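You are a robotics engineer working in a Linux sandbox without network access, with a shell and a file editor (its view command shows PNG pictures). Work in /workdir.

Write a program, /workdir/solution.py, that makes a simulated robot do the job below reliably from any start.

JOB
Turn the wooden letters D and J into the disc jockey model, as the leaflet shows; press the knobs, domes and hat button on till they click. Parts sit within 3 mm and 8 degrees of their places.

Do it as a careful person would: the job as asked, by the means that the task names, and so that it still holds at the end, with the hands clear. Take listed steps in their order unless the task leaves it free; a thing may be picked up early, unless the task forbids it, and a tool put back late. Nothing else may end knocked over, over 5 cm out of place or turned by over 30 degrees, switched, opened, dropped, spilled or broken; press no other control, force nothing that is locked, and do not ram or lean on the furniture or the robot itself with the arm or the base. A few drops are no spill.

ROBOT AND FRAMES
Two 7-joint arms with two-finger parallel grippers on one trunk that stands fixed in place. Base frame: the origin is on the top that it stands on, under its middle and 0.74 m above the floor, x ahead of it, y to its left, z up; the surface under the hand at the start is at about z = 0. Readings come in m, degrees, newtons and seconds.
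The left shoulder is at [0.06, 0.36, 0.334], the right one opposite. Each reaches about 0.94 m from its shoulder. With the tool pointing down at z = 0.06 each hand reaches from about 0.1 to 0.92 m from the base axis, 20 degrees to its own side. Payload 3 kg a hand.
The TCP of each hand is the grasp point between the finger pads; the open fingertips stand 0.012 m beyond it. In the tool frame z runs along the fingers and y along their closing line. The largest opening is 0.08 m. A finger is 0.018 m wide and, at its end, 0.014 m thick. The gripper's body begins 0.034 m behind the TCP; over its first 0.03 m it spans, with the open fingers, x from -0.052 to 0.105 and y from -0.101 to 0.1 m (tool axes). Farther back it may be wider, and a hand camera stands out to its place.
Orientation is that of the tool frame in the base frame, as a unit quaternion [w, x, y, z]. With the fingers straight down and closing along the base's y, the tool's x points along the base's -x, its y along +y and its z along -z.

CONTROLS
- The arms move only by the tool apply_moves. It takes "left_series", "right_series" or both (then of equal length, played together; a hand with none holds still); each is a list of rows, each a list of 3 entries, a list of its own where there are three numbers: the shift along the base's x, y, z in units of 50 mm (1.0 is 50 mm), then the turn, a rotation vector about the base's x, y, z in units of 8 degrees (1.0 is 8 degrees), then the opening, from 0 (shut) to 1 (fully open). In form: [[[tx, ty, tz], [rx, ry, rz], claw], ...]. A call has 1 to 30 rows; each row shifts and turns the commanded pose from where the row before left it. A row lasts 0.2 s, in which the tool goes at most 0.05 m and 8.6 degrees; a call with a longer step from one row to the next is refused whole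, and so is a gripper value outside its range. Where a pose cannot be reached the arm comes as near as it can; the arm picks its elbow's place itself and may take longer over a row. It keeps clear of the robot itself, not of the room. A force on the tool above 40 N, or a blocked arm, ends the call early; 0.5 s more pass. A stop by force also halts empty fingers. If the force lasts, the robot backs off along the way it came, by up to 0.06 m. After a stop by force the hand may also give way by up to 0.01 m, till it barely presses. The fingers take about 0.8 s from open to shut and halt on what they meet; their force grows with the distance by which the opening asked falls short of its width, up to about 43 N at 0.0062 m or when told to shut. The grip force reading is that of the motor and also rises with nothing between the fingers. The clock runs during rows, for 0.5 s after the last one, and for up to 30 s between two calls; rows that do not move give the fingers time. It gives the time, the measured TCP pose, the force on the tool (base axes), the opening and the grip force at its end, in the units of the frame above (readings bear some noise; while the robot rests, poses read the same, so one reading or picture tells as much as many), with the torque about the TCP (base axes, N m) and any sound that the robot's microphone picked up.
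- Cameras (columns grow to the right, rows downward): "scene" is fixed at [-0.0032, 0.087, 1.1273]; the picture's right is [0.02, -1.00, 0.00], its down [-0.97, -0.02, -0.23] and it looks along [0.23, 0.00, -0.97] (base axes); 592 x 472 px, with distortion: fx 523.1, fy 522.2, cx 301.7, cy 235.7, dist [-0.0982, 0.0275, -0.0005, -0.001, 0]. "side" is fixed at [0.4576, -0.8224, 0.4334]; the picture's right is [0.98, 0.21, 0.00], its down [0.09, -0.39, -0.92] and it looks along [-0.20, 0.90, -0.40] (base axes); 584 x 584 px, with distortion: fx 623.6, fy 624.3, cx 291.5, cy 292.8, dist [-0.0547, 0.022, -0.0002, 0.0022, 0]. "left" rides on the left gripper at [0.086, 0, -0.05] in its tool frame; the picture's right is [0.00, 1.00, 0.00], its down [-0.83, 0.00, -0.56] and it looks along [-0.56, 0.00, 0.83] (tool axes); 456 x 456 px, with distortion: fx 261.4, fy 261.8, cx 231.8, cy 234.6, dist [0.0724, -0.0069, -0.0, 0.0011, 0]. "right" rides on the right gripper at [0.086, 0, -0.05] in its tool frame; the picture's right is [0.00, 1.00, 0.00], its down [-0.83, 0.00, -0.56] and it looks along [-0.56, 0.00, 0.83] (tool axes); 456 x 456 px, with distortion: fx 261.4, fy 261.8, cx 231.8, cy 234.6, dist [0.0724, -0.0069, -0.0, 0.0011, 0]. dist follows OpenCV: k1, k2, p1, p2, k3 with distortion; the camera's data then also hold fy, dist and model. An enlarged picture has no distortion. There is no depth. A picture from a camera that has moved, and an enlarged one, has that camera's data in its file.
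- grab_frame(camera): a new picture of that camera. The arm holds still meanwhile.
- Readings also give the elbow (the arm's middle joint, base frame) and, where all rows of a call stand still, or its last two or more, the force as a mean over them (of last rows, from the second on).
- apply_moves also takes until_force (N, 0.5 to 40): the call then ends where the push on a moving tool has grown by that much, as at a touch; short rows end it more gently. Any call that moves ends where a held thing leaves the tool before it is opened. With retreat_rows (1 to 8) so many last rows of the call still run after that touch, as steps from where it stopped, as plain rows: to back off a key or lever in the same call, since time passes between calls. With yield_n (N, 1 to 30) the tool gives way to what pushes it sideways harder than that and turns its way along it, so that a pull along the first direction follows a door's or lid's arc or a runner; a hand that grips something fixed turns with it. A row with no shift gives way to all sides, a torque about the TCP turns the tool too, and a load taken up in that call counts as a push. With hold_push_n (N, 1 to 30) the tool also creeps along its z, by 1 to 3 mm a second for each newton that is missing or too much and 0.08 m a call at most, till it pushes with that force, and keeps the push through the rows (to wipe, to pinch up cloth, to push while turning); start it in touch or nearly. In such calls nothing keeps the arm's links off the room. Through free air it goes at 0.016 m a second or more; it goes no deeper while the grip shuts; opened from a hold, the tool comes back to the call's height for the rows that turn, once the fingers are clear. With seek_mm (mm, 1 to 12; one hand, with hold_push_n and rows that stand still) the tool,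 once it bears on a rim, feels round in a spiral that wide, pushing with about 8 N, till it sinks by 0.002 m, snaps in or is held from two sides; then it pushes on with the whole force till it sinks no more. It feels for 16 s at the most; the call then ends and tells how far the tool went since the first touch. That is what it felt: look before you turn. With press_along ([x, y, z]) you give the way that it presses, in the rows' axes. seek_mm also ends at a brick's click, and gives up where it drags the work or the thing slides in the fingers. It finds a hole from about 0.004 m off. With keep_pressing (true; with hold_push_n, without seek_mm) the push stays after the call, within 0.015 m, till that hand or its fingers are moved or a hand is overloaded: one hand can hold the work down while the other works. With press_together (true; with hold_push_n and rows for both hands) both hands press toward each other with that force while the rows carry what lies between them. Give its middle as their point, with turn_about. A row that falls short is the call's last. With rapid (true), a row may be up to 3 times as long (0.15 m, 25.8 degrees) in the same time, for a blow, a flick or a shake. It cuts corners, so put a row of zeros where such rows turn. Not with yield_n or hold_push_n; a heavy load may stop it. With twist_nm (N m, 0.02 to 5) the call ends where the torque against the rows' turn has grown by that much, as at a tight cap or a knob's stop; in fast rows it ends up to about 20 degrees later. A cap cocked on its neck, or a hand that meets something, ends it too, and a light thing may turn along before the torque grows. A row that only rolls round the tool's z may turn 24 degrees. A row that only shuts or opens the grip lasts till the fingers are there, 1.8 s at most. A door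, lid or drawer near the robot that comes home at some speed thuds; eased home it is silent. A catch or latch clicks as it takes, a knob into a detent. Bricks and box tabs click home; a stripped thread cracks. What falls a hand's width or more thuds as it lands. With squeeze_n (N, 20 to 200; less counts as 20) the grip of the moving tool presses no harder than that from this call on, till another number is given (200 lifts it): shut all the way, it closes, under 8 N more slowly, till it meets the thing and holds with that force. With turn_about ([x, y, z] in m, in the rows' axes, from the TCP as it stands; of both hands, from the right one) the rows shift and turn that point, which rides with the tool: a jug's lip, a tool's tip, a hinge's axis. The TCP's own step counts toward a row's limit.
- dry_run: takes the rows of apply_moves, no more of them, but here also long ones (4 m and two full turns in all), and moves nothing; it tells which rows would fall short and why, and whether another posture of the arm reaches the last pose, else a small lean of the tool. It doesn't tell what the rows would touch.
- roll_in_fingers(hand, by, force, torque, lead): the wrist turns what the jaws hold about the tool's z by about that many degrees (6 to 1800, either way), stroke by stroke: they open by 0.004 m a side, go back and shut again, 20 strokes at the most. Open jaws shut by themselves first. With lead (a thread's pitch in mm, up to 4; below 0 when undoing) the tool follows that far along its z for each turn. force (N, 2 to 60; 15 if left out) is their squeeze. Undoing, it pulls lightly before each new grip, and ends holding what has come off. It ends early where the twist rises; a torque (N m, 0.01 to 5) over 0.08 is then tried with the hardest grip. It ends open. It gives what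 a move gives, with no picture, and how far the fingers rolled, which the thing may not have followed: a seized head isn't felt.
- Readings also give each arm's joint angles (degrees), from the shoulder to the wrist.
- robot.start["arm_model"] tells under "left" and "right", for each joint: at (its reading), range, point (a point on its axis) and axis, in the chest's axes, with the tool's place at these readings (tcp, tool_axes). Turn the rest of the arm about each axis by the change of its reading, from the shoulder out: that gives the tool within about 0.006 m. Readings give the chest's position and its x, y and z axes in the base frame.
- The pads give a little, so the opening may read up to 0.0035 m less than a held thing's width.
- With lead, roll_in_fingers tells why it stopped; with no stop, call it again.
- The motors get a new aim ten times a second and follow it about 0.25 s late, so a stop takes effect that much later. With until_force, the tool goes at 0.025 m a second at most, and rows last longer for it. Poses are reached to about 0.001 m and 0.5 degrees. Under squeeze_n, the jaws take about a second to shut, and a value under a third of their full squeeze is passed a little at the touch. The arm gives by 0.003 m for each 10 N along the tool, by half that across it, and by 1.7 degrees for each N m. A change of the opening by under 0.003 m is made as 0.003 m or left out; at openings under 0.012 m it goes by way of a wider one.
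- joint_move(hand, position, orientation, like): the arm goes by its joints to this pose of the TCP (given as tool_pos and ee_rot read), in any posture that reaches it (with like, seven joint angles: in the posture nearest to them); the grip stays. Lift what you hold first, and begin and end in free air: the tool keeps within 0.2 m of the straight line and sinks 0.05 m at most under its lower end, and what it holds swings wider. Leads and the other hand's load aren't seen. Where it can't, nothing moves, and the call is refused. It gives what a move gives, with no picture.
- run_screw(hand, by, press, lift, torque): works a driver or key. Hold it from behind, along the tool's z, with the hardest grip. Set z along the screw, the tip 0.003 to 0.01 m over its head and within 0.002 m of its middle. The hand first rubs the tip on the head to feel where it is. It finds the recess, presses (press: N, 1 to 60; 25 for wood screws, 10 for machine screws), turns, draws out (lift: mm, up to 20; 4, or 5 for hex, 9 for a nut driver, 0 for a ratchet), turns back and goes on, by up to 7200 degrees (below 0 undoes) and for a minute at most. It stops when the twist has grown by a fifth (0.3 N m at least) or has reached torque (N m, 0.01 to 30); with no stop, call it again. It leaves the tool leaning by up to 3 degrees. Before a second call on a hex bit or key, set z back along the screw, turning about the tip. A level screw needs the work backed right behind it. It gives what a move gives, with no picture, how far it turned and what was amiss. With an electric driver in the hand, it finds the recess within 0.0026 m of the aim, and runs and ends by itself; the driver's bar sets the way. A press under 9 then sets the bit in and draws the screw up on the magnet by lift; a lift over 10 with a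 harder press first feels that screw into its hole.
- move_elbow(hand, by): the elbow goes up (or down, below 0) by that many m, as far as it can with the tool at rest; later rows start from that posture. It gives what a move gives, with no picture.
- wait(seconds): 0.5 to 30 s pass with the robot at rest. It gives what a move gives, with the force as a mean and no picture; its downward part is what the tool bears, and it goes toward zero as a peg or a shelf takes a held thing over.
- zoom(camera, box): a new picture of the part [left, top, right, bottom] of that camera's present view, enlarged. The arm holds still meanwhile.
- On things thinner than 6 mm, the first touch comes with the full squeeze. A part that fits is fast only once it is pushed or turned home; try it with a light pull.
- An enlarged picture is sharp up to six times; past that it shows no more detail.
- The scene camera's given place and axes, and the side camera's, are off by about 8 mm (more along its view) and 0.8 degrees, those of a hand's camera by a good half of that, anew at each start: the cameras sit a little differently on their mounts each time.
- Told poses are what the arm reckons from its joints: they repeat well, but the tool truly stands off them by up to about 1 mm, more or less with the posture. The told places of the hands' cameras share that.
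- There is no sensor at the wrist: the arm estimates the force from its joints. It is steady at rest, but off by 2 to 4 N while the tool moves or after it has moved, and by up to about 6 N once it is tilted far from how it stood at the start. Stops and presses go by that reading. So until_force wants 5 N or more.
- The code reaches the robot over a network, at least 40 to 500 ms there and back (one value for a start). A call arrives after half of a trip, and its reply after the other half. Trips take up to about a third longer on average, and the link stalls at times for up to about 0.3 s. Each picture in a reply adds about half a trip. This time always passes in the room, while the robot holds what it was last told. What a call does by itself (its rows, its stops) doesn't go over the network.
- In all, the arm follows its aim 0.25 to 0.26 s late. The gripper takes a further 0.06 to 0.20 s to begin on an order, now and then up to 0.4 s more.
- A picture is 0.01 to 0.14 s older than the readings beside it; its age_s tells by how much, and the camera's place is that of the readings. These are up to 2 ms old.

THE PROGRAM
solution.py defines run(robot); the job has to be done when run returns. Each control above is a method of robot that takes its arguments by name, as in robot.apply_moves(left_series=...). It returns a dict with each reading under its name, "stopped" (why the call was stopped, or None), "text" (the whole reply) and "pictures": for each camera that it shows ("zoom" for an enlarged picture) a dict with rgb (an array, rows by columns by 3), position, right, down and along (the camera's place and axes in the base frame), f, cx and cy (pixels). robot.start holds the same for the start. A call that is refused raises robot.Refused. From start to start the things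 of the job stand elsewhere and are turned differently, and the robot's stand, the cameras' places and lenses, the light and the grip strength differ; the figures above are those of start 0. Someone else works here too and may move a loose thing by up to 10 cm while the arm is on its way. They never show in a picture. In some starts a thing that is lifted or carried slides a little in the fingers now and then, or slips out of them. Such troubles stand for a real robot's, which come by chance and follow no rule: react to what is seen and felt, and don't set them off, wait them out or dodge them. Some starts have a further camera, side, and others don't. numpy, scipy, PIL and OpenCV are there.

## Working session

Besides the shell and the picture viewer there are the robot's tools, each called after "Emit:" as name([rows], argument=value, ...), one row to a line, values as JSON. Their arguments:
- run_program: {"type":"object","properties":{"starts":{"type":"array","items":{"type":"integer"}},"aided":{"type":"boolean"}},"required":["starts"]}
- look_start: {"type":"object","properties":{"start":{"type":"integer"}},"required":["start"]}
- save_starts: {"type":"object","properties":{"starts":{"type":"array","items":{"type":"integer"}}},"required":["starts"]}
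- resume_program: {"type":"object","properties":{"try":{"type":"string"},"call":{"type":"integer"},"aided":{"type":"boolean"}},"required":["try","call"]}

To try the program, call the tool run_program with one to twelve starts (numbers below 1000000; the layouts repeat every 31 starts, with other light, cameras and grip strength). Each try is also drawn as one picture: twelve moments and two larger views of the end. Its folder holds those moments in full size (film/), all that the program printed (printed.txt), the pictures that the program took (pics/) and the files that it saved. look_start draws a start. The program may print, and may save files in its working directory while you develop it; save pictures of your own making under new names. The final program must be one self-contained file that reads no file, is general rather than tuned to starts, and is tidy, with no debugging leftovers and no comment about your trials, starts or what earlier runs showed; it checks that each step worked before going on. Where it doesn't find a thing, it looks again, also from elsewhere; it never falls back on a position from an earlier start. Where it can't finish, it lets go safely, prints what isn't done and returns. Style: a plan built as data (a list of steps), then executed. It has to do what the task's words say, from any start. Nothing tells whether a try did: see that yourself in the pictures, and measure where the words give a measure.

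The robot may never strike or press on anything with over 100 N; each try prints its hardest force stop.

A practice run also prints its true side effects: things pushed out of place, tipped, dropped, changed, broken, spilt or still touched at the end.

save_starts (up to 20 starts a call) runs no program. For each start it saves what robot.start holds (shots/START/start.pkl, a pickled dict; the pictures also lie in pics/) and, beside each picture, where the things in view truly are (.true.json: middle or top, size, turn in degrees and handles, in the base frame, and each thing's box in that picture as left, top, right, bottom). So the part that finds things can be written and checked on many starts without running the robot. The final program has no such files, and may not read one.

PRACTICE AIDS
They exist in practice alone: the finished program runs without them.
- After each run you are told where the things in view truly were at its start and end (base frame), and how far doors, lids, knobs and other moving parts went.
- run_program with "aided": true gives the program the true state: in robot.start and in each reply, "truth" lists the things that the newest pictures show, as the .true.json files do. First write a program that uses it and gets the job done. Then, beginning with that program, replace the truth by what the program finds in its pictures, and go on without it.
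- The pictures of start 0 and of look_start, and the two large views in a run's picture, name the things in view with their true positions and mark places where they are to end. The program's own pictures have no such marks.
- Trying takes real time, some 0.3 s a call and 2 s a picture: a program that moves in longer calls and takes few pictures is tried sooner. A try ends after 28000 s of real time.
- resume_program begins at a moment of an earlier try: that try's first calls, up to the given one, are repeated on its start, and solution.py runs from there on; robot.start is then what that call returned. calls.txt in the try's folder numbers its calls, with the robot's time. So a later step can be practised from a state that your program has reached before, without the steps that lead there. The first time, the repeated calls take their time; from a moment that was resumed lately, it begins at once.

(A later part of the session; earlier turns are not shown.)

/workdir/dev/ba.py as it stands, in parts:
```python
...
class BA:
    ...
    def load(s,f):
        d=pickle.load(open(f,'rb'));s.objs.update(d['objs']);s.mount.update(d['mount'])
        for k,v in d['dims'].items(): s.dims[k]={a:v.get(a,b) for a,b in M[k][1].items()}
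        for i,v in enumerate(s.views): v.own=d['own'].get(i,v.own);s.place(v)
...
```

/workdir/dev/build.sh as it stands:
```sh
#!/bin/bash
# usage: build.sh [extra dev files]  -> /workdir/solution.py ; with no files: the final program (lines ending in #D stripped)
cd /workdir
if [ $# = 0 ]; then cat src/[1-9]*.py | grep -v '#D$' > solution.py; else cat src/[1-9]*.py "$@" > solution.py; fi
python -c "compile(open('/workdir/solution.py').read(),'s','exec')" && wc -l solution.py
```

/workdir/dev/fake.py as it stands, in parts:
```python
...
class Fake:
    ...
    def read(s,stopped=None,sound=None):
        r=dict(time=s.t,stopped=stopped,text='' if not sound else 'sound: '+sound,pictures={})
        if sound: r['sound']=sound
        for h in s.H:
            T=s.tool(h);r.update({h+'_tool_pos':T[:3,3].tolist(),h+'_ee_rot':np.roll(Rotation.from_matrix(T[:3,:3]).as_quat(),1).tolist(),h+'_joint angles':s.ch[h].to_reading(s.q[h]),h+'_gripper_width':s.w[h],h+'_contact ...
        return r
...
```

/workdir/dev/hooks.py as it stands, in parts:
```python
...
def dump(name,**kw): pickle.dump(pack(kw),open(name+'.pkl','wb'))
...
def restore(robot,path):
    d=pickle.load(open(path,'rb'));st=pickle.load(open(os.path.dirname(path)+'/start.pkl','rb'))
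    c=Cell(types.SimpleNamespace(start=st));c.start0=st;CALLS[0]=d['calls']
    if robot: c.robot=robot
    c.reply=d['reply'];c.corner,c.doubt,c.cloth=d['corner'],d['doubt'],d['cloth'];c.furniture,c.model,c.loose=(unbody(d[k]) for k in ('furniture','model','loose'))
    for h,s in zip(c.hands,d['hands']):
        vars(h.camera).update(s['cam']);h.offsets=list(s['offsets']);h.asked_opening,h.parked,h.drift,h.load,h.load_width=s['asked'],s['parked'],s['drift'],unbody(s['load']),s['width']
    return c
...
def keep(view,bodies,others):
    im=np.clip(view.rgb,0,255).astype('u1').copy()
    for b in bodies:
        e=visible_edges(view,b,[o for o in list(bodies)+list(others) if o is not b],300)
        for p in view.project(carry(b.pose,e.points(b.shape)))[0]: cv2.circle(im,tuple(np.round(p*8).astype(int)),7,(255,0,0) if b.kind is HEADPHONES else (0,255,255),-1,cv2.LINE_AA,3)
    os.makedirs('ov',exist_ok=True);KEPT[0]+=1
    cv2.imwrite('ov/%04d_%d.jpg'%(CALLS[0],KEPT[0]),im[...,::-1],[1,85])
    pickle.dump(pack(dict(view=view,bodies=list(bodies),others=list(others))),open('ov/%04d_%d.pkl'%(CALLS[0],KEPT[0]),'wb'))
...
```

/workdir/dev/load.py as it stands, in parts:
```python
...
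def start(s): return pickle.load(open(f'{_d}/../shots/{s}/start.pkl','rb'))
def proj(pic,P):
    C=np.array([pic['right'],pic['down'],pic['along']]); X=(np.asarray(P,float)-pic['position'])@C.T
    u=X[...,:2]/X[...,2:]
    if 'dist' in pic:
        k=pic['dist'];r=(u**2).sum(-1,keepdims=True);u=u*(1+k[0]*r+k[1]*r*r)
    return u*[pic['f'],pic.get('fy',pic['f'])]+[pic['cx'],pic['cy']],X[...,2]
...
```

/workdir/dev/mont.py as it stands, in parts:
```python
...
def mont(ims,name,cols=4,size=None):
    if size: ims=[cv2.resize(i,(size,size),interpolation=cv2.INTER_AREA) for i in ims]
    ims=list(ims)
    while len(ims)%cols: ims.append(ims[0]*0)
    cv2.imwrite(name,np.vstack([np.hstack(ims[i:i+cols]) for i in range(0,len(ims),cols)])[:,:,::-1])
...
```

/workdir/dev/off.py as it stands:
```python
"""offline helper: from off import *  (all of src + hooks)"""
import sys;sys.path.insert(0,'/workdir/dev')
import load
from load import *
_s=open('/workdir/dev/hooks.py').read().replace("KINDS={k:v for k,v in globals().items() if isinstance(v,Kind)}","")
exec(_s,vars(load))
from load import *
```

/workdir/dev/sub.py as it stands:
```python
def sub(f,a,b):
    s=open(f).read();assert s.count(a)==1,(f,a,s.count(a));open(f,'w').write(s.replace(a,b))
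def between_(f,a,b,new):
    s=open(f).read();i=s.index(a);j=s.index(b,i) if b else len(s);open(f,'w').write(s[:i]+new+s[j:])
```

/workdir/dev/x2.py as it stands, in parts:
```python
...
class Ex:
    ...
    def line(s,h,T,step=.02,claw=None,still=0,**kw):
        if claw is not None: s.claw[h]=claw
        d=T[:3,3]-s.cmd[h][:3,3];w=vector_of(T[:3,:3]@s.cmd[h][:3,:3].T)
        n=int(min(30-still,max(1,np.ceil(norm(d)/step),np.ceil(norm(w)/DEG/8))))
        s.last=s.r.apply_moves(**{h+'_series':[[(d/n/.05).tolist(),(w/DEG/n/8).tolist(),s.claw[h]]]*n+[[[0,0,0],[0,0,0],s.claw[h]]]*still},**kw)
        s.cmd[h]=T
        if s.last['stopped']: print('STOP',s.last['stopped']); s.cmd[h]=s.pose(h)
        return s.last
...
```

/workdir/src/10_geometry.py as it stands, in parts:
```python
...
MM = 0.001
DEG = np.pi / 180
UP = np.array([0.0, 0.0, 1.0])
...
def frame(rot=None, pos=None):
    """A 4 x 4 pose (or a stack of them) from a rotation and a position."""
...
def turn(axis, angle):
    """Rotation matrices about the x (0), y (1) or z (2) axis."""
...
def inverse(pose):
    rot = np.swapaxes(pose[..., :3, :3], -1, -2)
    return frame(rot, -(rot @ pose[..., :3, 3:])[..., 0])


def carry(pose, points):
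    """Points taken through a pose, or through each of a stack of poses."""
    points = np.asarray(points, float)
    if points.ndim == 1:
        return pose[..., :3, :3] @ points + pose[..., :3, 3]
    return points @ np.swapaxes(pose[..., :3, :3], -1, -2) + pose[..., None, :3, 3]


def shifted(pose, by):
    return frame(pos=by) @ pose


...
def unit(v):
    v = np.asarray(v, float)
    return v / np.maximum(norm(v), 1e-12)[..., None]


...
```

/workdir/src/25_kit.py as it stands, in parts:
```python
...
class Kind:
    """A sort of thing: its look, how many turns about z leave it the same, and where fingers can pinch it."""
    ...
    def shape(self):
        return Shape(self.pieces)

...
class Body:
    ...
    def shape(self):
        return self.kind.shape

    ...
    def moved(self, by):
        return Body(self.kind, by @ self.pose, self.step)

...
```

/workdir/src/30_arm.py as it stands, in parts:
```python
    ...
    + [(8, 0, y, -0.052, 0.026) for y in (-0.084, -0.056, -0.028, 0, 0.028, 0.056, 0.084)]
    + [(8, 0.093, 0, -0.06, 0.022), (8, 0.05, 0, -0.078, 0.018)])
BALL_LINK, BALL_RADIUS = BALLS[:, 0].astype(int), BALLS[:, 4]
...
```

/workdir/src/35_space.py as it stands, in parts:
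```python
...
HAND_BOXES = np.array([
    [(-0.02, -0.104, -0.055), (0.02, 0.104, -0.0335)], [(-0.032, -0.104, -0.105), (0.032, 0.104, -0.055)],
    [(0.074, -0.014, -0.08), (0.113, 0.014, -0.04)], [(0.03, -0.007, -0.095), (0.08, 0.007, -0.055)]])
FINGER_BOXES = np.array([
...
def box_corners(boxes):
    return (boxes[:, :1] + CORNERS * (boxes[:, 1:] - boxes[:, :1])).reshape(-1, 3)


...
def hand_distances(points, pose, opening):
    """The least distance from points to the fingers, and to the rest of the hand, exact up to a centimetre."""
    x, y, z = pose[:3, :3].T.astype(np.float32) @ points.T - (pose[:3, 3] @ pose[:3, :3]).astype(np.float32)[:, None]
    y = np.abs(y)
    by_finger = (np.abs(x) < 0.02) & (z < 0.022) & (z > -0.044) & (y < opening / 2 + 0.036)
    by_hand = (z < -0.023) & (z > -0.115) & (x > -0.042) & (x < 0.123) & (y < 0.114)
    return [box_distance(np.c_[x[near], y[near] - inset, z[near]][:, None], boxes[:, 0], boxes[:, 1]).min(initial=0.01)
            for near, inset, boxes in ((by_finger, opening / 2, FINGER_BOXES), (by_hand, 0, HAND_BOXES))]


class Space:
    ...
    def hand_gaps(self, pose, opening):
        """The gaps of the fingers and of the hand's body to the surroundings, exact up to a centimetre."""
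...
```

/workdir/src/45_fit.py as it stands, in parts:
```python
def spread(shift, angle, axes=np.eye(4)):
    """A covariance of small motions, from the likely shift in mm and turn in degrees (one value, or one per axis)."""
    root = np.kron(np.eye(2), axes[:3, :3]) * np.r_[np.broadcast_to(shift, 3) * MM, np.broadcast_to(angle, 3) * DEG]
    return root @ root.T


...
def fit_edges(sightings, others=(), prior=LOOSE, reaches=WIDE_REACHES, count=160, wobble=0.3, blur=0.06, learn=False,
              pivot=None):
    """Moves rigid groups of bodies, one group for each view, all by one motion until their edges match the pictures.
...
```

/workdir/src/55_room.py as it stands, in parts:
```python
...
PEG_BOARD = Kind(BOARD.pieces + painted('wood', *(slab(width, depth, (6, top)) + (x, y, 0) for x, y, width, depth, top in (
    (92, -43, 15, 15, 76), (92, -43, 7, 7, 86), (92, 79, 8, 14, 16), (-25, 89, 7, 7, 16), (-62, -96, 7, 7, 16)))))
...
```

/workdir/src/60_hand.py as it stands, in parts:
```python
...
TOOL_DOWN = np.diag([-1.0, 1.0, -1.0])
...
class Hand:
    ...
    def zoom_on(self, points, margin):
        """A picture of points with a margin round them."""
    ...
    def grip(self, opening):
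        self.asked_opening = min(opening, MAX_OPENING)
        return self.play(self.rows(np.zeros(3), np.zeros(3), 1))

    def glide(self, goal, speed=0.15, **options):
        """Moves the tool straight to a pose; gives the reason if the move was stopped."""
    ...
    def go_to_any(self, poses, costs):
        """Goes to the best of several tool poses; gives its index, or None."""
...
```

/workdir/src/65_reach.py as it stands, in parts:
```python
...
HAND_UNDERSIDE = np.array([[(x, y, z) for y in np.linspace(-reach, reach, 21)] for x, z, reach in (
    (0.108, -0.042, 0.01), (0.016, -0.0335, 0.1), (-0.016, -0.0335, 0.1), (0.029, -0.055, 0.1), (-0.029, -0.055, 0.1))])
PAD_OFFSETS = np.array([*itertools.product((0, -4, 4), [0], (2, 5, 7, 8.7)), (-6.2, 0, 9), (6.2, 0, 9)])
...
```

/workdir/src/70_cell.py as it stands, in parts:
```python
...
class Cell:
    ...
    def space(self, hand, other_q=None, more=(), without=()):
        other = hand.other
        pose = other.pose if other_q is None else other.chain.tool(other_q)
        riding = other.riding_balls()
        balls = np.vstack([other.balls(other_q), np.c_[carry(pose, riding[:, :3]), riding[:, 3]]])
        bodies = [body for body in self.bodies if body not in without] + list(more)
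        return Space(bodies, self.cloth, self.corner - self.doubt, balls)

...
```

Emit:
resume_program(try="019_start10", call=141)

```text
start 10: the program crashed; ended at 315 s after 39 calls; force stops 0; side effects: dj speaker1 is still touched; picture: runs/021_start10/film.png
truly, at the start (base frame, m): model stage middle [0.341, 0.004, 0.015], turned 180.0 degrees; toy speaker middle [0.49, 0.378, 0.039], turned -156.0 degrees; desk leg middle [0.338, 0.495, 0.031], turned -90.0 degrees; toy record middle [0.235, 0.349, 0.011], turned 138.0 degrees; toy speaker middle [0.44, 0.225, 0.041], turned -90.0 degrees; desk leg middle [0.361, 0.372, 0.037], turned -27.0 degrees; toy record middle [0.431, 0.289, 0.011], turned 25.0 degrees; desk top middle [0.305, 0.352, 0.015], turned -90.0 degrees; mixer block middle [0.225, 0.487, 0.011], turned -170.0 degrees; trouser block middle [0.256, 0.134, 0.028], turned -8.0 degrees; shirt block middle [0.248, -0.24, 0.03], turned -94.0 degrees; reaching arm middle [0.27, -0.351, 0.012], turned 114.0 degrees; raised arm middle [0.3, -0.094, 0.018], turned 155.0 degrees; j-shaped head middle [0.138, -0.113, 0.031], turned 58.0 degrees; d-shaped hat middle [0.339, -0.263, 0.031], turned 174.0 degrees; toy headphones middle [0.419, -0.188, 0.017], turned -32.0 degrees
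truly, at the end (base frame, m): model stage middle [0.341, 0.005, 0.015], turned 180.0 degrees; toy speaker middle [0.49, 0.378, 0.039], turned -156.0 degrees; desk leg middle [0.384, 0.047, 0.049], turned -163.0 degrees; toy record middle [0.235, 0.349, 0.011], turned 138.0 degrees; toy speaker middle [0.44, 0.225, 0.041], turned -90.0 degrees; desk leg middle [0.298, 0.047, 0.049], turned -68.0 degrees; toy record middle [0.431, 0.289, 0.011], turned 25.0 degrees; desk top middle [0.341, 0.047, 0.067], turned 0.0 degrees; mixer block middle [0.225, 0.487, 0.011], turned -170.0 degrees; trouser block middle [0.256, 0.134, 0.028], turned -8.0 degrees; shirt block middle [0.248, -0.24, 0.03], turned -94.0 degrees; reaching arm middle [0.27, -0.351, 0.012], turned 114.0 degrees; raised arm middle [0.3, -0.094, 0.018], turned 155.0 degrees; j-shaped head middle [0.138, -0.113, 0.031], turned 58.0 degrees; d-shaped hat middle [0.339, -0.263, 0.031], turned 174.0 degrees; toy headphones middle [0.419, -0.188, 0.017], turned -32.0 degrees
eg
[ 254|  39|154]    width 53.3 force 26 [-0.4  0.2  2.7]
[ 257|  45|157]    load [-0.19  0.02 -0.24] mm [ 0.3 -0.2  0.3] deg firm 0.99 slid 0.99 of 258 alt [-0.21  0.03 -0.24] mm [ 0.4 -0.2  0.3] deg
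[ 263|  54|161]    load [-0.17  0.04 -0.31] mm [ 0.2 -0.1  0.2] deg firm 0.94 slid 0.94 of 254 alt [-0.18  0.05 -0.32] mm [ 0.2 -0.1  0.2] deg
[ 263|  54|161]    watch [-0.28  1.85  1.11] mm [ 0.  -0.1  0.4] deg share 0.80 last 0.80 of 138 sd [0.4  0.96 0.8 ]
[ 265|  57|163]    load [-0.18  0.01 -0.27] mm [ 0.2 -0.1  0.3] deg firm 0.94 slid 0.94 of 255 alt [-0.18  0.02 -0.29] mm [ 0.3 -0.1  0.3] deg
[ 265|  57|163]    watch [-0.19  2.51  1.7 ] mm [ 0.  -0.3 -0.5] deg share 0.83 last 0.80 of 129 sd [0.29 0.44 0.6 ]
[ 267|  60|165]    load [-0.17  0.01 -0.27] mm [ 0.2 -0.1  0.3] deg firm 0.96 slid 0.96 of 254 alt [-0.18  0.01 -0.29] mm [ 0.2 -0.1  0.3] deg
[ 267|  60|165]    watch [-0.21  2.3   1.98] mm [ 0.1 -0.7 -0.4] deg share 0.85 last 0.87 of 99 sd [0.24 0.35 0.49]
[ 268|  62|166]    before push [ -0.59   0.02 -22.55] mm [-0.2 -0.1 -0.1] deg [1.  0.4 1.7]
[ 272|  69|167]    pushed stopped in row 14 (right hand): the force on the t [-0.69  0.22  0.05] mm [-0.2 -0.1 -0.1] deg [-0.4  0.   3.3] [-0.13 -0.03  0.14] []
[ 275|  73|170]    watch [-0.04 -0.32  1.08] mm [-0.1  0.1  0.6] deg share 0.94 last 0.94 of 403 sd [0.31 0.31 0.33]
[ 276|  73|171] == left record
[ 276|  96|171] take RECORD(431,290,10.4)y-0 left cost 0.66 w 42 lean 0/0
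[ 308| 121|176]    dry every row is in reach 0.49437482669342236 [ 0.02 -0.04 -0.21 -2.8  -0.02  2.75  1.25]
[ 308| 122|177]    watch [-0.2  -0.91 -0.45] mm [1.5 1.1 0.3] deg share 0.95 last 0.95 of 191 sd [0.3  0.33 0.39]
[ 312| 125|179]    watch [-0.15 -1.01 -0.4 ] mm [1.3 0.8 0.5] deg share 0.95 last 0.96 of 180 sd [0.21 0.24 0.26]
Traceback (most recent call last):
  File "solution.py", line 2488, in run
    ok=carry_out(c,step)
  File "solution.py", line 2419, in carry_out
    take(cell, move)
    ~~~~^^^^^^^^^^^^
  File "solution.py", line 2312, in take
    hand.creep(backed(part.pose @ lane.grasp, distance))
    ~~~~~~~~~~^^^^^^^^^^^^^^^^^^^^^^^^^^^^^^^^^^^^^^^^^^
  File "solution.py", line 1579, in creep
    raise Setback(f'the {self.side} hand met something')
<run_path>.Setback: the left hand met something
```

```bash
cd /workdir && ls runs/021_start10 runs/021_start10/film; tail -4 runs/021_start10/calls.txt; cat > solution.py <<'EOF'
import numpy as np,pickle
def run(robot):
    s=robot.start; print(s['text']); pickle.dump({k:v for k,v in s.items() if k!='pictures'},open('r.pkl','wb'))
    for cam in ('scene','side','left','right'):
        try: robot.grab_frame(camera=cam)
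        except Exception as e: print(e)
EOF
```

```text
runs/021_start10:
calls.txt
cp_s2.pkl
film
film.png
ov
pics
printed.txt
solution.py
start.pkl

runs/021_start10/film:
00_218s.png
01_230s.png
02_230s.png
03_244s.png
04_244s.png
05_257s.png
06_257s.png
07_272s.png
08_272s.png
09_300s.png
10_300s.png
11_315s.png
177 308.3 s zoom
178 311.7 s apply_moves
179 311.9 s zoom
180 314.6 s apply_moves
```

View /workdir/runs/021_start10/film.png

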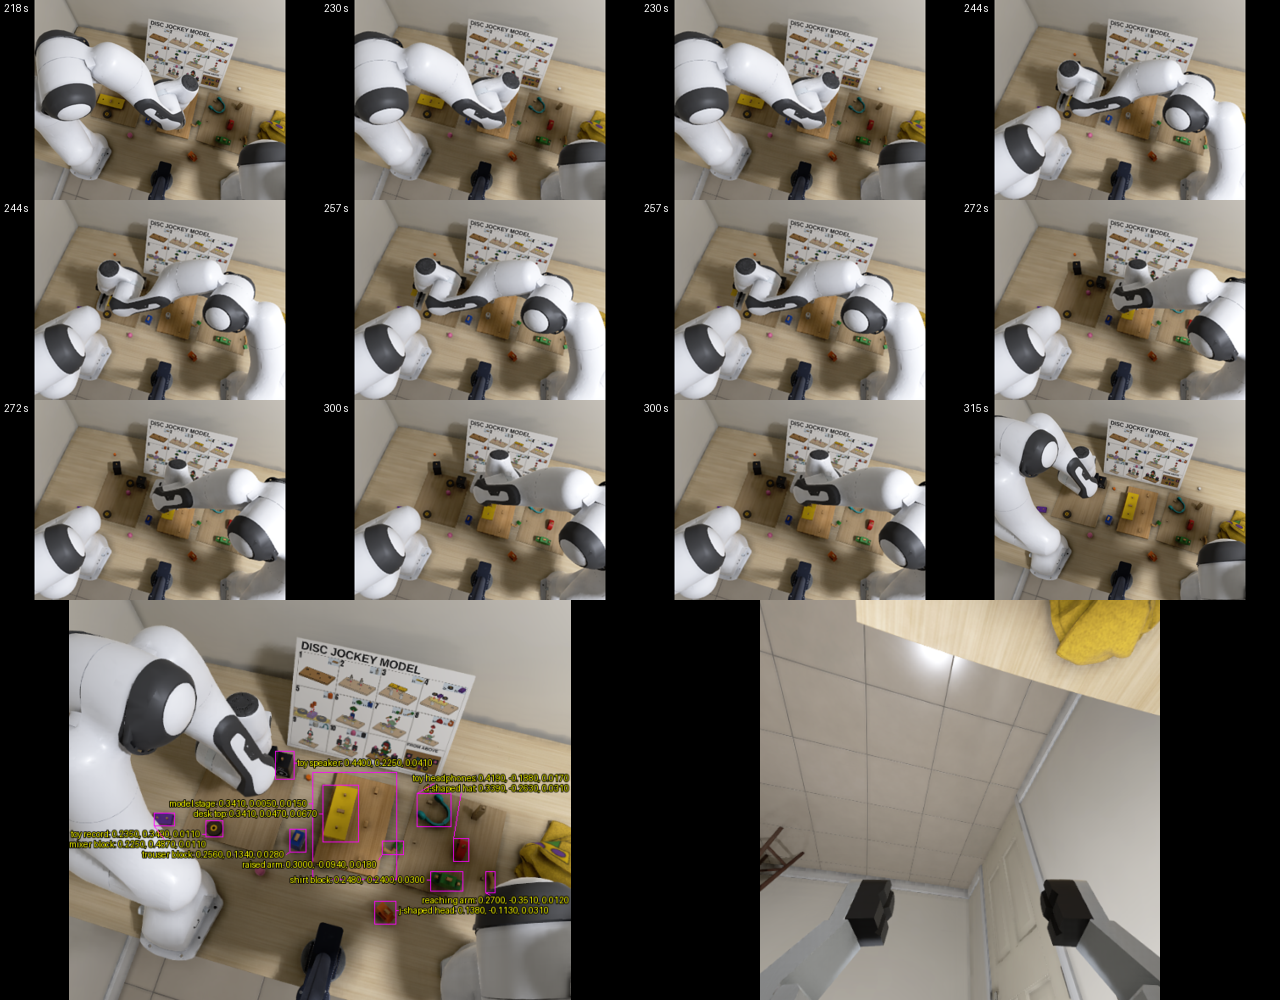

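Emit:
resume_program(try="021_start10", call=180)

```text
start 10: the program ran to its end; ended at 316 s after 4 calls; force stops 0; side effects: dj speaker1 is still touched; picture: runs/022_start10/film.png
truly, at the start (base frame, m): model stage middle [0.341, 0.004, 0.015], turned 180.0 degrees; toy speaker middle [0.49, 0.378, 0.039], turned -156.0 degrees; desk leg middle [0.338, 0.495, 0.031], turned -90.0 degrees; toy record middle [0.235, 0.349, 0.011], turned 138.0 degrees; toy speaker middle [0.44, 0.225, 0.041], turned -90.0 degrees; desk leg middle [0.361, 0.372, 0.037], turned -27.0 degrees; toy record middle [0.431, 0.289, 0.011], turned 25.0 degrees; desk top middle [0.305, 0.352, 0.015], turned -90.0 degrees; mixer block middle [0.225, 0.487, 0.011], turned -170.0 degrees; trouser block middle [0.256, 0.134, 0.028], turned -8.0 degrees; shirt block middle [0.248, -0.24, 0.03], turned -94.0 degrees; reaching arm middle [0.27, -0.351, 0.012], turned 114.0 degrees; raised arm middle [0.3, -0.094, 0.018], turned 155.0 degrees; j-shaped head middle [0.138, -0.113, 0.031], turned 58.0 degrees; d-shaped hat middle [0.339, -0.263, 0.031], turned 174.0 degrees; toy headphones middle [0.419, -0.188, 0.017], turned -32.0 degrees
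truly, at the end (base frame, m): model stage middle [0.341, 0.005, 0.015], turned 180.0 degrees; toy speaker middle [0.49, 0.378, 0.039], turned -156.0 degrees; desk leg middle [0.384, 0.047, 0.049], turned -163.0 degrees; toy record middle [0.235, 0.349, 0.011], turned 138.0 degrees; toy speaker middle [0.44, 0.225, 0.041], turned -90.0 degrees; desk leg middle [0.298, 0.047, 0.049], turned -68.0 degrees; toy record middle [0.431, 0.289, 0.011], turned 24.0 degrees; desk top middle [0.341, 0.047, 0.067], turned 0.0 degrees; mixer block middle [0.225, 0.487, 0.011], turned -170.0 degrees; trouser block middle [0.256, 0.134, 0.028], turned -8.0 degrees; shirt block middle [0.248, -0.24, 0.03], turned -94.0 degrees; reaching arm middle [0.27, -0.351, 0.012], turned 114.0 degrees; raised arm middle [0.3, -0.094, 0.018], turned 155.0 degrees; j-shaped head middle [0.138, -0.113, 0.031], turned 58.0 degrees; d-shaped hat middle [0.339, -0.263, 0.031], turned 174.0 degrees; toy headphones middle [0.419, -0.188, 0.017], turned -32.0 degrees
time: 314.6
left_tool_pos: [0.4317, 0.2886, 0.023]
left_ee_rot: [-0.002, 0.651, 0.759, 0.001]
left_contact_force: [-1.4, 0.4, 2.4]
left_torque: [-0.07, -0.21, 0.18]
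left_gripper_width: 0.05
left_grip_force: 0.0
left_joint angles: [5.1, 18.8, 2.8, 156.7, -12.9, 4.8, -60.7]
left_elbow: [0.2389, 0.3401, 0.6069]
right_tool_pos: [0.1453, -0.6789, 0.5338]
right_ee_rot: [0.04, 0.608, 0.792, -0.032]
right_contact_force: [-0.5, -1.7, -0.1]
right_torque: [0.06, 0.05, 0.12]
right_gripper_width: 0.0623
right_grip_force: 0.0
right_joint angles: [-72.7, -43.1, -1.4, 129.0, -1.2, 88.2, 1.2]
right_elbow: [0.012, -0.212, 0.621]
left joints allow a turn about the tool's z of: [190.0, -240.0]
chest position: [-0.0, 0.0, 0.3342]
chest axes: [[1.0, 0.0, 0.0], [0.0, 1.0, 0.0], [0.0, 0.0, 1.0]]
stopped in row 8 (left hand): the force on the tool changed by as much as was asked; the commanded pose now lies on the row's line, as far along as the tool got
```

```bash
cd /workdir && grep -n "PEG_BOARD\|^BOARD\|^LEAFLET\|^TRUNK\|^FOOT" -A2 src/55_room.py | head -30; python - <<'EOF'
import cv2
a=cv2.imread('runs/022_start10/pics/216_side.png');b=cv2.imread('runs/022_start10/pics/217_left.png');print(a.shape,b.shape)
h=700
cv2.imwrite('tmp/a.png',cv2.hconcat([cv2.resize(a,None,fx=h/a.shape[0],fy=h/a.shape[0]),cv2.resize(b,(h,h))]))
EOF
```

```text
7:TRUNK = Kind(painted('black', lathe([(50, 0), (50, 80)]), block((-100, 75), (-30, 30), (80, 108)),
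8-                     *limb([(0, 0, 100), (-200, 0, 900)], 24)))
9:FOOT = Kind(painted('white', lathe([(74, 0), (74, 15), (60, 130)]), np.vstack([block((-155, -10), (-98, 98), (0, 18)), slab(90, 130, (0, 18))])))
10:LEAFLET = Kind(painted('white', block((0, 200), (-210, 210), (0, 4)), prism([(0, 4), (5, 4), (165, 259), (161, 262)], 420),
11-                       prism([(130, 200), (180, 4), (190, 4), (136, 208)], 330)))
12:LEAFLET_FROM_CORNER = np.array([-0.211, -0.7, 0])
13:BOARD = Kind(painted('wood', slab(270, 240, (0, 6))))
14:PEG_BOARD = Kind(BOARD.pieces + painted('wood', *(slab(width, depth, (6, top)) + (x, y, 0) for x, y, width, depth, top in (
15-    (92, -43, 15, 15, 76), (92, -43, 7, 7, 86), (92, 79, 8, 14, 16), (-25, 89, 7, 7, 16), (-62, -96, 7, 7, 16)))))
16-MAP_STEP = 0.003
(584, 584, 3) (456, 456, 3)
```

View /workdir/tmp/a.png

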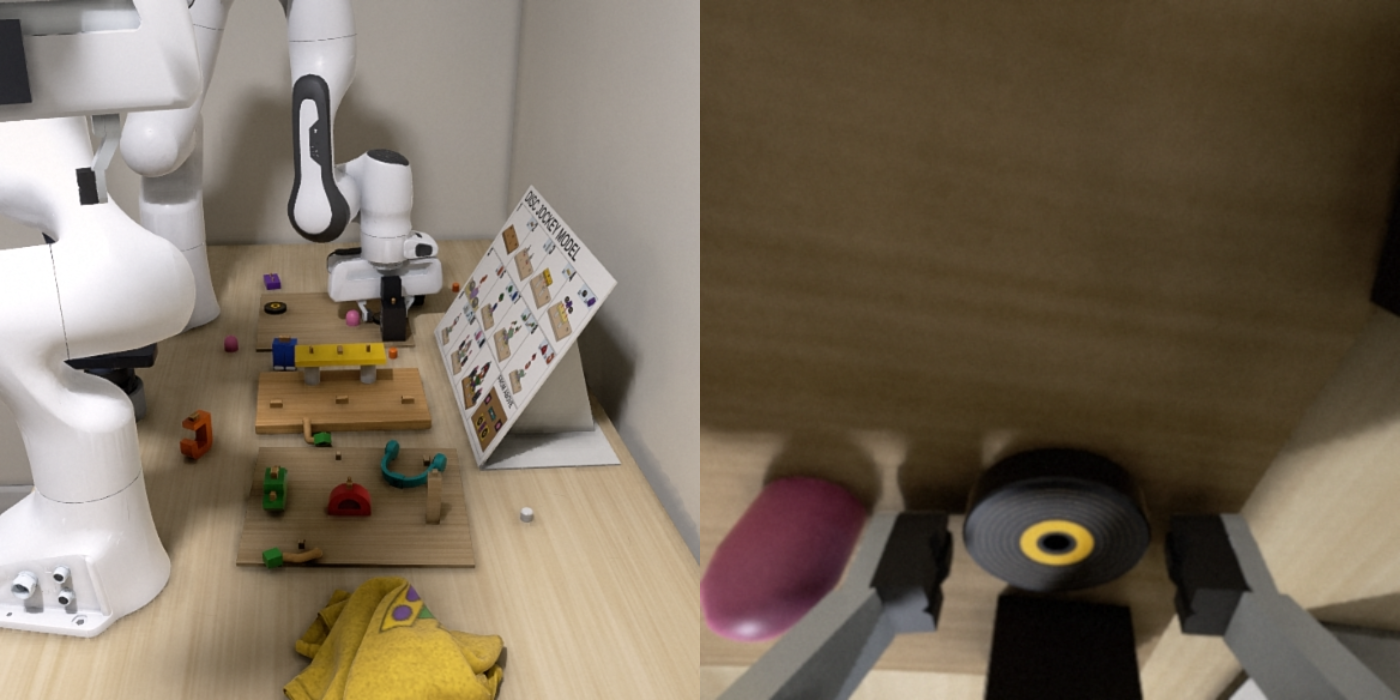

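```bash
cd /workdir && cat > /tmp/a.py <<'EOF'
import sys;sys.path.insert(0,'dev')
from off import *
import json
c=restore(None,'runs/021_start10/cp_s2.pkl')
c.reply=pickle.load(open('runs/022_start10/r.pkl','rb'))
h=c.hands[0]
print(json.load(open('runs/022_start10/pics/216_side.json')))
a=cv2.imread('runs/022_start10/pics/216_side.png')
cv2.imwrite('tmp/a.png',cv2.hconcat([cv2.resize(a[180:300,260:380],None,fx=6,fy=6,interpolation=cv2.INTER_CUBIC),cv2.resize(a[0:180,0:180],None,fx=4,fy=4,interpolation=cv2.INTER_CUBIC)]))
EOF
python /tmp/a.py
```

```text
{'position': [0.2949, -1.1218, 0.6505], 'right': [0.9985, -0.054, 0.0], 'down': [-0.024, -0.4448, -0.8953], 'along': [0.0483, 0.894, -0.4455], 'f': 725.3, 'cx': 291.5, 'cy': 292.8, 'fy': 726.1, 'dist': [-0.0547, 0.022, -0.0002, 0.0022, 0], 'model': 'radial', 'age_s': 0.105}
```

View /workdir/tmp/a.png

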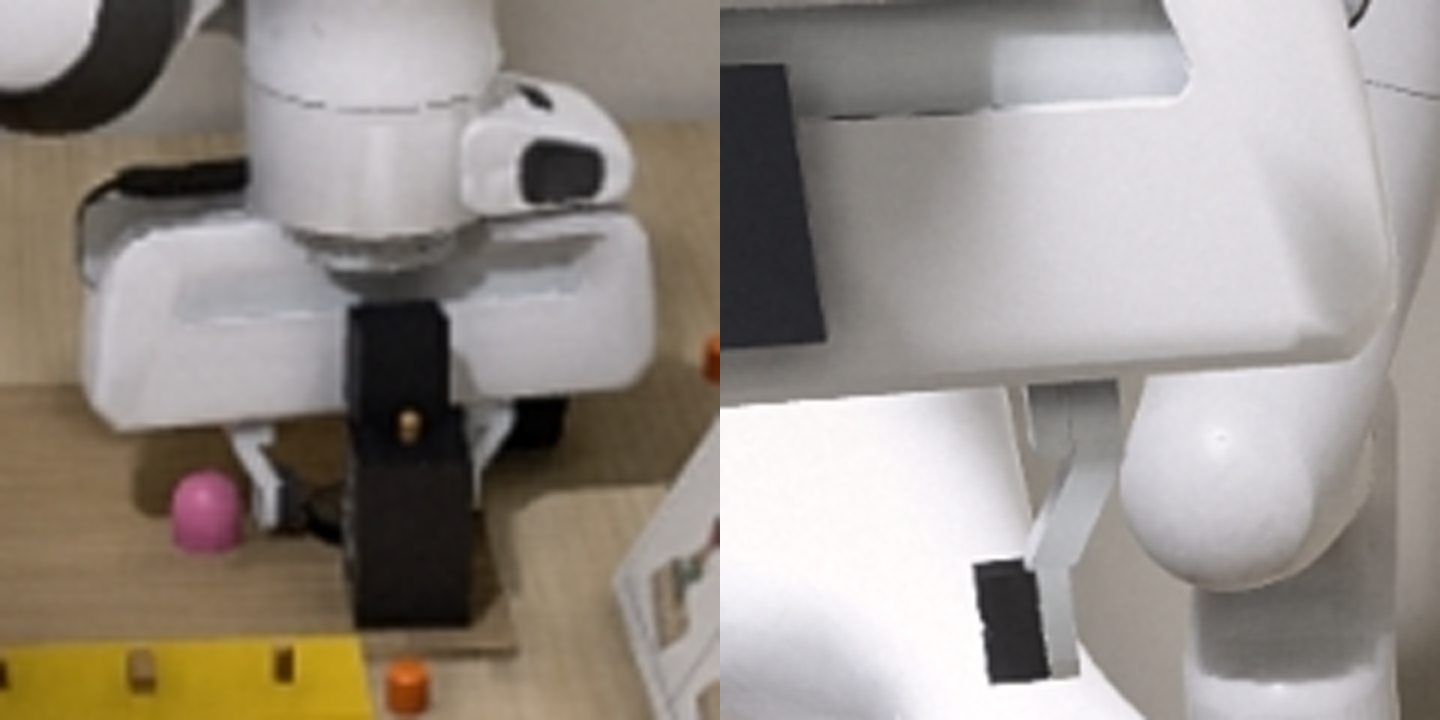

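```bash
cd /workdir && cat > /tmp/a.py <<'EOF'
import sys;sys.path.insert(0,'dev')
from off import *
box=np.array([[(-0.052,-0.017,-0.086),(-0.02,0.017,-0.044)]])
def draw(pic,pose,size=330):
    C=carry(pose,box_corners(box));p,d=proj(pic,carry(pose,[0,0,-.055]));h=.125*pic['f']/d;k=size/2/h
    M=np.array([[k,0,size/2-k*p[0]],[0,k,size/2-k*p[1]]]);im=cv2.warpAffine(pic['rgb'],M,(size,size),flags=cv2.INTER_CUBIC)
    for boxes,col in ((box,(255,0,0)),(HAND_BOXES[[0,2,3]],(0,255,255))):
      for b in boxes:
        P=proj(pic,carry(pose,box_corners(b[None])))[0]*k+M[:,2]
        for i in range(8):
            for j in (1,2,4):
                if not i&j: cv2.line(im,tuple((P[i]*8).astype(int)),tuple((P[i|j]*8).astype(int)),col,1,cv2.LINE_AA,3)
    return im,d
L=[]
for s in range(34):
    st=start(s)
    for side in ('left','right'):
        pose=frame(Rotation.from_quat(np.roll(st[side+'_ee_rot'],-1)).as_matrix(),st[side+'_tool_pos'])
        for n,pic in st['pictures'].items():
            if n==side: continue
            p,d=proj(pic,carry(pose,[-.04,0,-.06]))
            if d>0 and (p>30).all() and (p<np.array(pic['rgb'].shape[1::-1])-30).all():
                e=unit(carry(inverse(pose),np.array(pic['position'])))
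                if e[0]<0.3 and e[2]>-.7: L.append((d/pic['f'],s,n,side,pic,pose,e))
L.sort(key=lambda x:x[0]);print([(round(x[0]*1000,2),x[1],x[2],x[3],x[6].round(1).tolist()) for x in L[:12]])
mont([draw(x[4],x[5],420)[0] for x in L[:8]],'tmp/a.png',4)
EOF
python /tmp/a.py
```

```text
[(np.float64(0.48), 31, 'left', 'right', [0.2, 1.0, -0.2]), (np.float64(0.91), 15, 'side', 'right', [-0.0, -1.0, -0.2]), (np.float64(1.04), 21, 'side', 'right', [0.0, -1.0, -0.1]), (np.float64(1.04), 7, 'side', 'right', [0.2, -1.0, -0.2]), (np.float64(1.11), 0, 'side', 'right', [0.1, -1.0, -0.1]), (np.float64(1.11), 14, 'side', 'right', [0.1, -1.0, -0.2]), (np.float64(1.19), 12, 'side', 'right', [0.0, -1.0, -0.1]), (np.float64(1.21), 31, 'side', 'right', [0.3, -0.9, -0.3]), (np.float64(1.22), 4, 'side', 'right', [0.0, -0.9, -0.3]), (np.float64(1.22), 32, 'side', 'right', [0.2, -1.0, -0.2]), (np.float64(1.35), 11, 'side', 'left', [-0.1, -1.0, -0.2]), (np.float64(1.44), 9, 'side', 'right', [0.1, -0.9, -0.4])]
```

View /workdir/tmp/a.png

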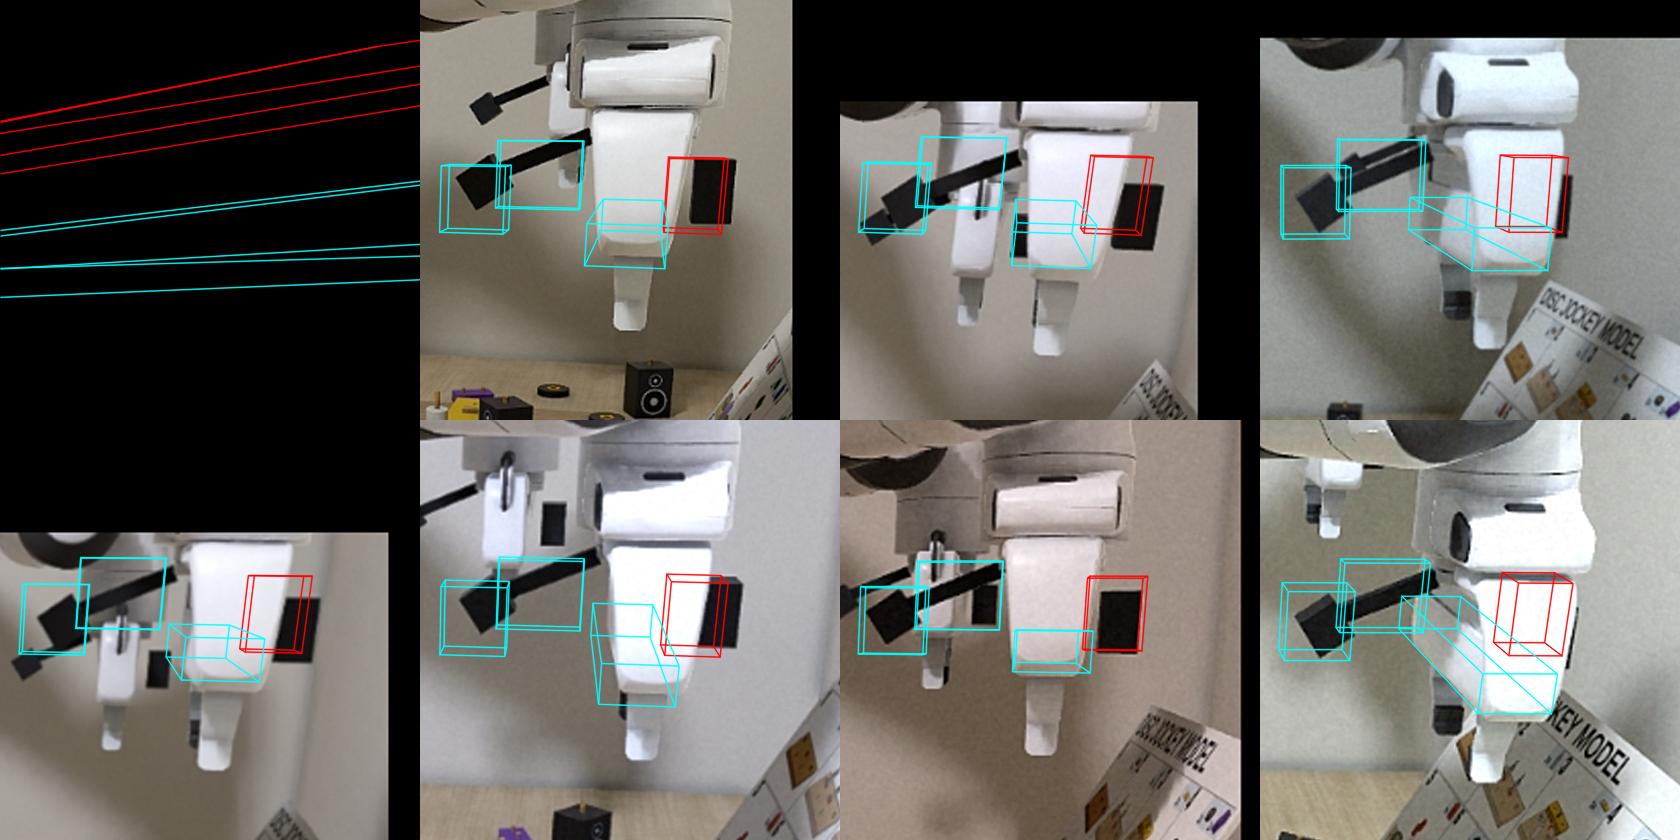

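```bash
cd /workdir && cat > /tmp/ed.py <<'EOF'
from sub import *
sub('src/35_space.py',"""[(0.03, -0.007, -0.095), (0.08, 0.007, -0.055)]])""","""[(0.03, -0.007, -0.095), (0.08, 0.007, -0.055)],
    [(-0.053, -0.018, -0.086), (-0.02, 0.018, -0.0435)]])""")
sub('src/35_space.py',"(x > -0.042) & (x < 0.123)","(x > -0.063) & (x < 0.123)")
sub('src/30_arm.py',"(8, 0.05, 0, -0.078, 0.018)])","(8, 0.05, 0, -0.078, 0.018), (8, -0.038, 0, -0.063, 0.027)])")
sub('src/65_reach.py',"(0.029, -0.055, 0.1), (-0.029, -0.055, 0.1))])","(0.029, -0.055, 0.1), (-0.029, -0.055, 0.1),\n    (-0.05, -0.044, 0.015))])")
EOF
PYTHONPATH=dev python /tmp/ed.py
cat > dev/e8.py <<'EOF'
def run(robot):
    c=restore(robot,'/workdir/runs/021_start10/cp_s2.pkl')
    h=c.hands[1];board=c.furniture[2];post=carry(board.pose,np.array([92,-43,86])*MM)
    h.grip(.08)
    P=[(-45,0),(-45,17),(-45,23),(-54,0),(-58,0),(-21,80),(-26,80),(-31,80),(21,80),(26,80),(31,80),(0,0),(0,90),(0,101),(0,106),(0,-101),(0,-106),(45,0),(65,0),(78,0),(90,0),(100,0),(107,0),(112,0),(90,13),(90,18)]
    sp=c.space(h,without=[board])
    first=True
    for yaw in range(0,360,90):
        R=board.pose[:3,:3]@turn(2,yaw*DEG)@TOOL_DOWN
        print(yaw,min(sp.hand_gaps(frame(R,post-R@(np.array([x,y,-58])*MM)),.08).min() for x,y in P))
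    R=board.pose[:3,:3]@turn(2,int(open('/workdir/tmp/yaw.txt').read())*DEG)@TOOL_DOWN
    top=frame(R,post+.1*UP);print(h.go_to_any(top[None],[0]))
    v=h.zoom_on(post[None],.03);keep(v,[board],[])
    fit=fit_edges([(v,[Body(Kind(PEG_BOARD.pieces[1:3]),board.pose)])],(),spread((3,3,.5),.1));print(fit.share,fit.motion[:3,3]);post=carry(fit.motion,post);keep(v,[board.moved(fit.motion)],[])
    for x,y in P:
        at=lambda z: frame(R,post-R@(np.array([x,y,z])*MM))
        z=-28
        while z>-62 and sp.hand_gaps(at(z-1),.08).min()>.003: z-=1
        if z>-40: print(x,y,'skip');continue
        h.glide(shifted(h.pose,(at(25)[2,3]-h.pose[2,3])*UP),.08);h.glide(at(25),.15);h.glide(at(-26),.08)
        st=h.glide(at(z),.012,until_force=5)
        L=carry(inverse(h.pose),post)/MM
        print(x,y,'limit',z,'touch' if st else 'free',L.round(1),flush=True)
    h.glide(shifted(h.pose,.1*UP))
EOF
cat > /tmp/a.py <<'EOF'
import sys;sys.path.insert(0,'dev')
from off import *
c=restore(None,'/workdir/runs/021_start10/cp_s2.pkl')
h=c.hands[1];board=c.furniture[2];post=carry(board.pose,np.array([92,-43,86])*MM);print(post)
P=[(-45,0),(-45,17),(-45,23),(-54,0),(-58,0),(-21,80),(-26,80),(-31,80),(21,80),(26,80),(31,80),(0,0),(0,90),(0,101),(0,106),(0,-101),(0,-106),(45,0),(65,0),(78,0),(90,0),(100,0),(107,0),(112,0),(90,13),(90,18)]
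sp=c.space(h,without=[board])
for yaw in range(0,360,90):
    R=board.pose[:3,:3]@turn(2,yaw*DEG)@TOOL_DOWN
    print(yaw,[int(1000*sp.hand_gaps(frame(R,post-R@(np.array([x,y,-58])*MM)),.08).min()) for x,y in P])
EOF
python /tmp/a.py
```

```text
[ 0.437 -0.292  0.086]
0 [10, 10, 10, 10, 10, 4, 1, 0, 10, 10, 10, 10, 10, 10, 10, 8, 4, 10, 10, 10, 10, 10, 10, 10, 10, 10]
90 [10, 10, 10, 10, 10, 10, 10, 10, 3, 3, 4, 7, 9, 10, 10, 7, 7, 8, -4, -6, -3, 0, -2, -3, 1, 0]
180 [10, 10, 10, 10, 10, 0, 0, 3, 9, 5, 0, 10, 10, 5, 0, 10, 10, 10, 9, 7, 7, 7, 7, 7, 7, 7]
270 [8, 6, 5, 4, 1, -4, -4, -4, 10, 10, 10, 7, 4, 7, 7, 7, 7, 10, 10, 10, 10, 10, 10, 7, 10, 10]
```

```bash
cd /workdir && echo 0 > tmp/yaw.txt && dev/build.sh dev/hooks.py dev/e8.py
```

```text
2506 solution.py
```

Emit:
resume_program(try="021_start10", call=171)

```text
start 10: the program ran to its end; ended at 485 s after 108 calls; force stops 0; side effects: none; picture: runs/023_start10/film.png
truly, at the start (base frame, m): model stage middle [0.341, 0.004, 0.015], turned 180.0 degrees; toy speaker middle [0.49, 0.378, 0.039], turned -156.0 degrees; desk leg middle [0.338, 0.495, 0.031], turned -90.0 degrees; toy record middle [0.235, 0.349, 0.011], turned 138.0 degrees; toy speaker middle [0.44, 0.225, 0.041], turned -90.0 degrees; desk leg middle [0.361, 0.372, 0.037], turned -27.0 degrees; toy record middle [0.431, 0.289, 0.011], turned 25.0 degrees; desk top middle [0.305, 0.352, 0.015], turned -90.0 degrees; mixer block middle [0.225, 0.487, 0.011], turned -170.0 degrees; trouser block middle [0.256, 0.134, 0.028], turned -8.0 degrees; shirt block middle [0.248, -0.24, 0.03], turned -94.0 degrees; reaching arm middle [0.27, -0.351, 0.012], turned 114.0 degrees; raised arm middle [0.3, -0.094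, 0.018], turned 155.0 degrees; j-shaped head middle [0.138, -0.113, 0.031], turned 58.0 degrees; d-shaped hat middle [0.339, -0.263, 0.031], turned 174.0 degrees; toy headphones middle [0.419, -0.188, 0.017], turned -32.0 degrees
truly, at the end (base frame, m): model stage middle [0.341, 0.005, 0.015], turned 180.0 degrees; toy speaker middle [0.49, 0.378, 0.039], turned -156.0 degrees; desk leg middle [0.384, 0.047, 0.049], turned -163.0 degrees; toy record middle [0.235, 0.349, 0.011], turned 138.0 degrees; toy speaker middle [0.44, 0.225, 0.041], turned -90.0 degrees; desk leg middle [0.298, 0.047, 0.049], turned -68.0 degrees; toy record middle [0.431, 0.289, 0.011], turned 25.0 degrees; desk top middle [0.341, 0.047, 0.067], turned 0.0 degrees; mixer block middle [0.225, 0.487, 0.011], turned -170.0 degrees; trouser block middle [0.256, 0.134, 0.028], turned -8.0 degrees; shirt block middle [0.248, -0.24, 0.03], turned -94.0 degrees; reaching arm middle [0.27, -0.351, 0.012], turned 115.0 degrees; raised arm middle [0.3, -0.094, 0.018], turned 155.0 degrees; j-shaped head middle [0.138, -0.113, 0.031], turned 58.0 degrees; d-shaped hat middle [0.339, -0.263, 0.031], turned 174.0 degrees; toy headphones middle [0.419, -0.188, 0.017], turned -32.0 degrees
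0 -9.690696001052844e-05
90 -0.006580099880695344
180 0.000496207237243652
270 -0.004812918603420258
0
0.8342928532816349 [-0.003  0.003 -0.   ]
-45 0 limit -62 touch [-44.6   0.5 -52.4]
-45 17 limit -62 touch [-44.3  17.4 -52.1]
-45 23 limit -62 touch [-45.   22.7 -59.5]
-54 0 limit -62 touch [-53.7  -0.6 -59.3]
-58 0 limit -62 free [-57.8  -0.4 -62.5]
-21 80 limit -62 touch [-20.3  81.2 -48.8]
-26 80 limit -48 free [-25.6  80.6 -47.9]
-31 80 limit -46 free [-30.5  79.2 -45.7]
21 80 limit -62 touch [ 19.8  79.6 -42. ]
26 80 limit -62 touch [ 26.   80.  -49.1]
31 80 limit -62 free [ 31.1  79.9 -62.7]
0 0 limit -62 touch [  0.2   0.7 -41.6]
0 90 limit -62 touch [  0.8  89.5 -41.6]
0 101 limit -62 touch [ -0.5 100.3 -47. ]
0 106 limit -62 touch [  1.5 106.6 -55.2]
0 -101 limit -62 touch [  -0.  -101.6  -47.9]
0 -106 limit -49 free [   0.4 -105.4  -48.5]
45 0 limit -62 free [ 43.7  -0.5 -63. ]
65 0 limit -62 free [ 64.8   0.6 -62.5]
78 0 limit -62 free [ 77.6   0.5 -60.8]
90 0 limit -62 touch [ 89.1  -0.6 -60.6]
100 0 limit -62 touch [ 99.9  -0.9 -56.4]
107 0 limit -62 free [107.    0.7 -61.7]
112 0 limit -62 free [112.3  -0.5 -62.9]
90 13 limit -62 free [ 89.5  12.5 -60.5]
90 18 limit -62 free [ 89.5  16.9 -60.8]
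```

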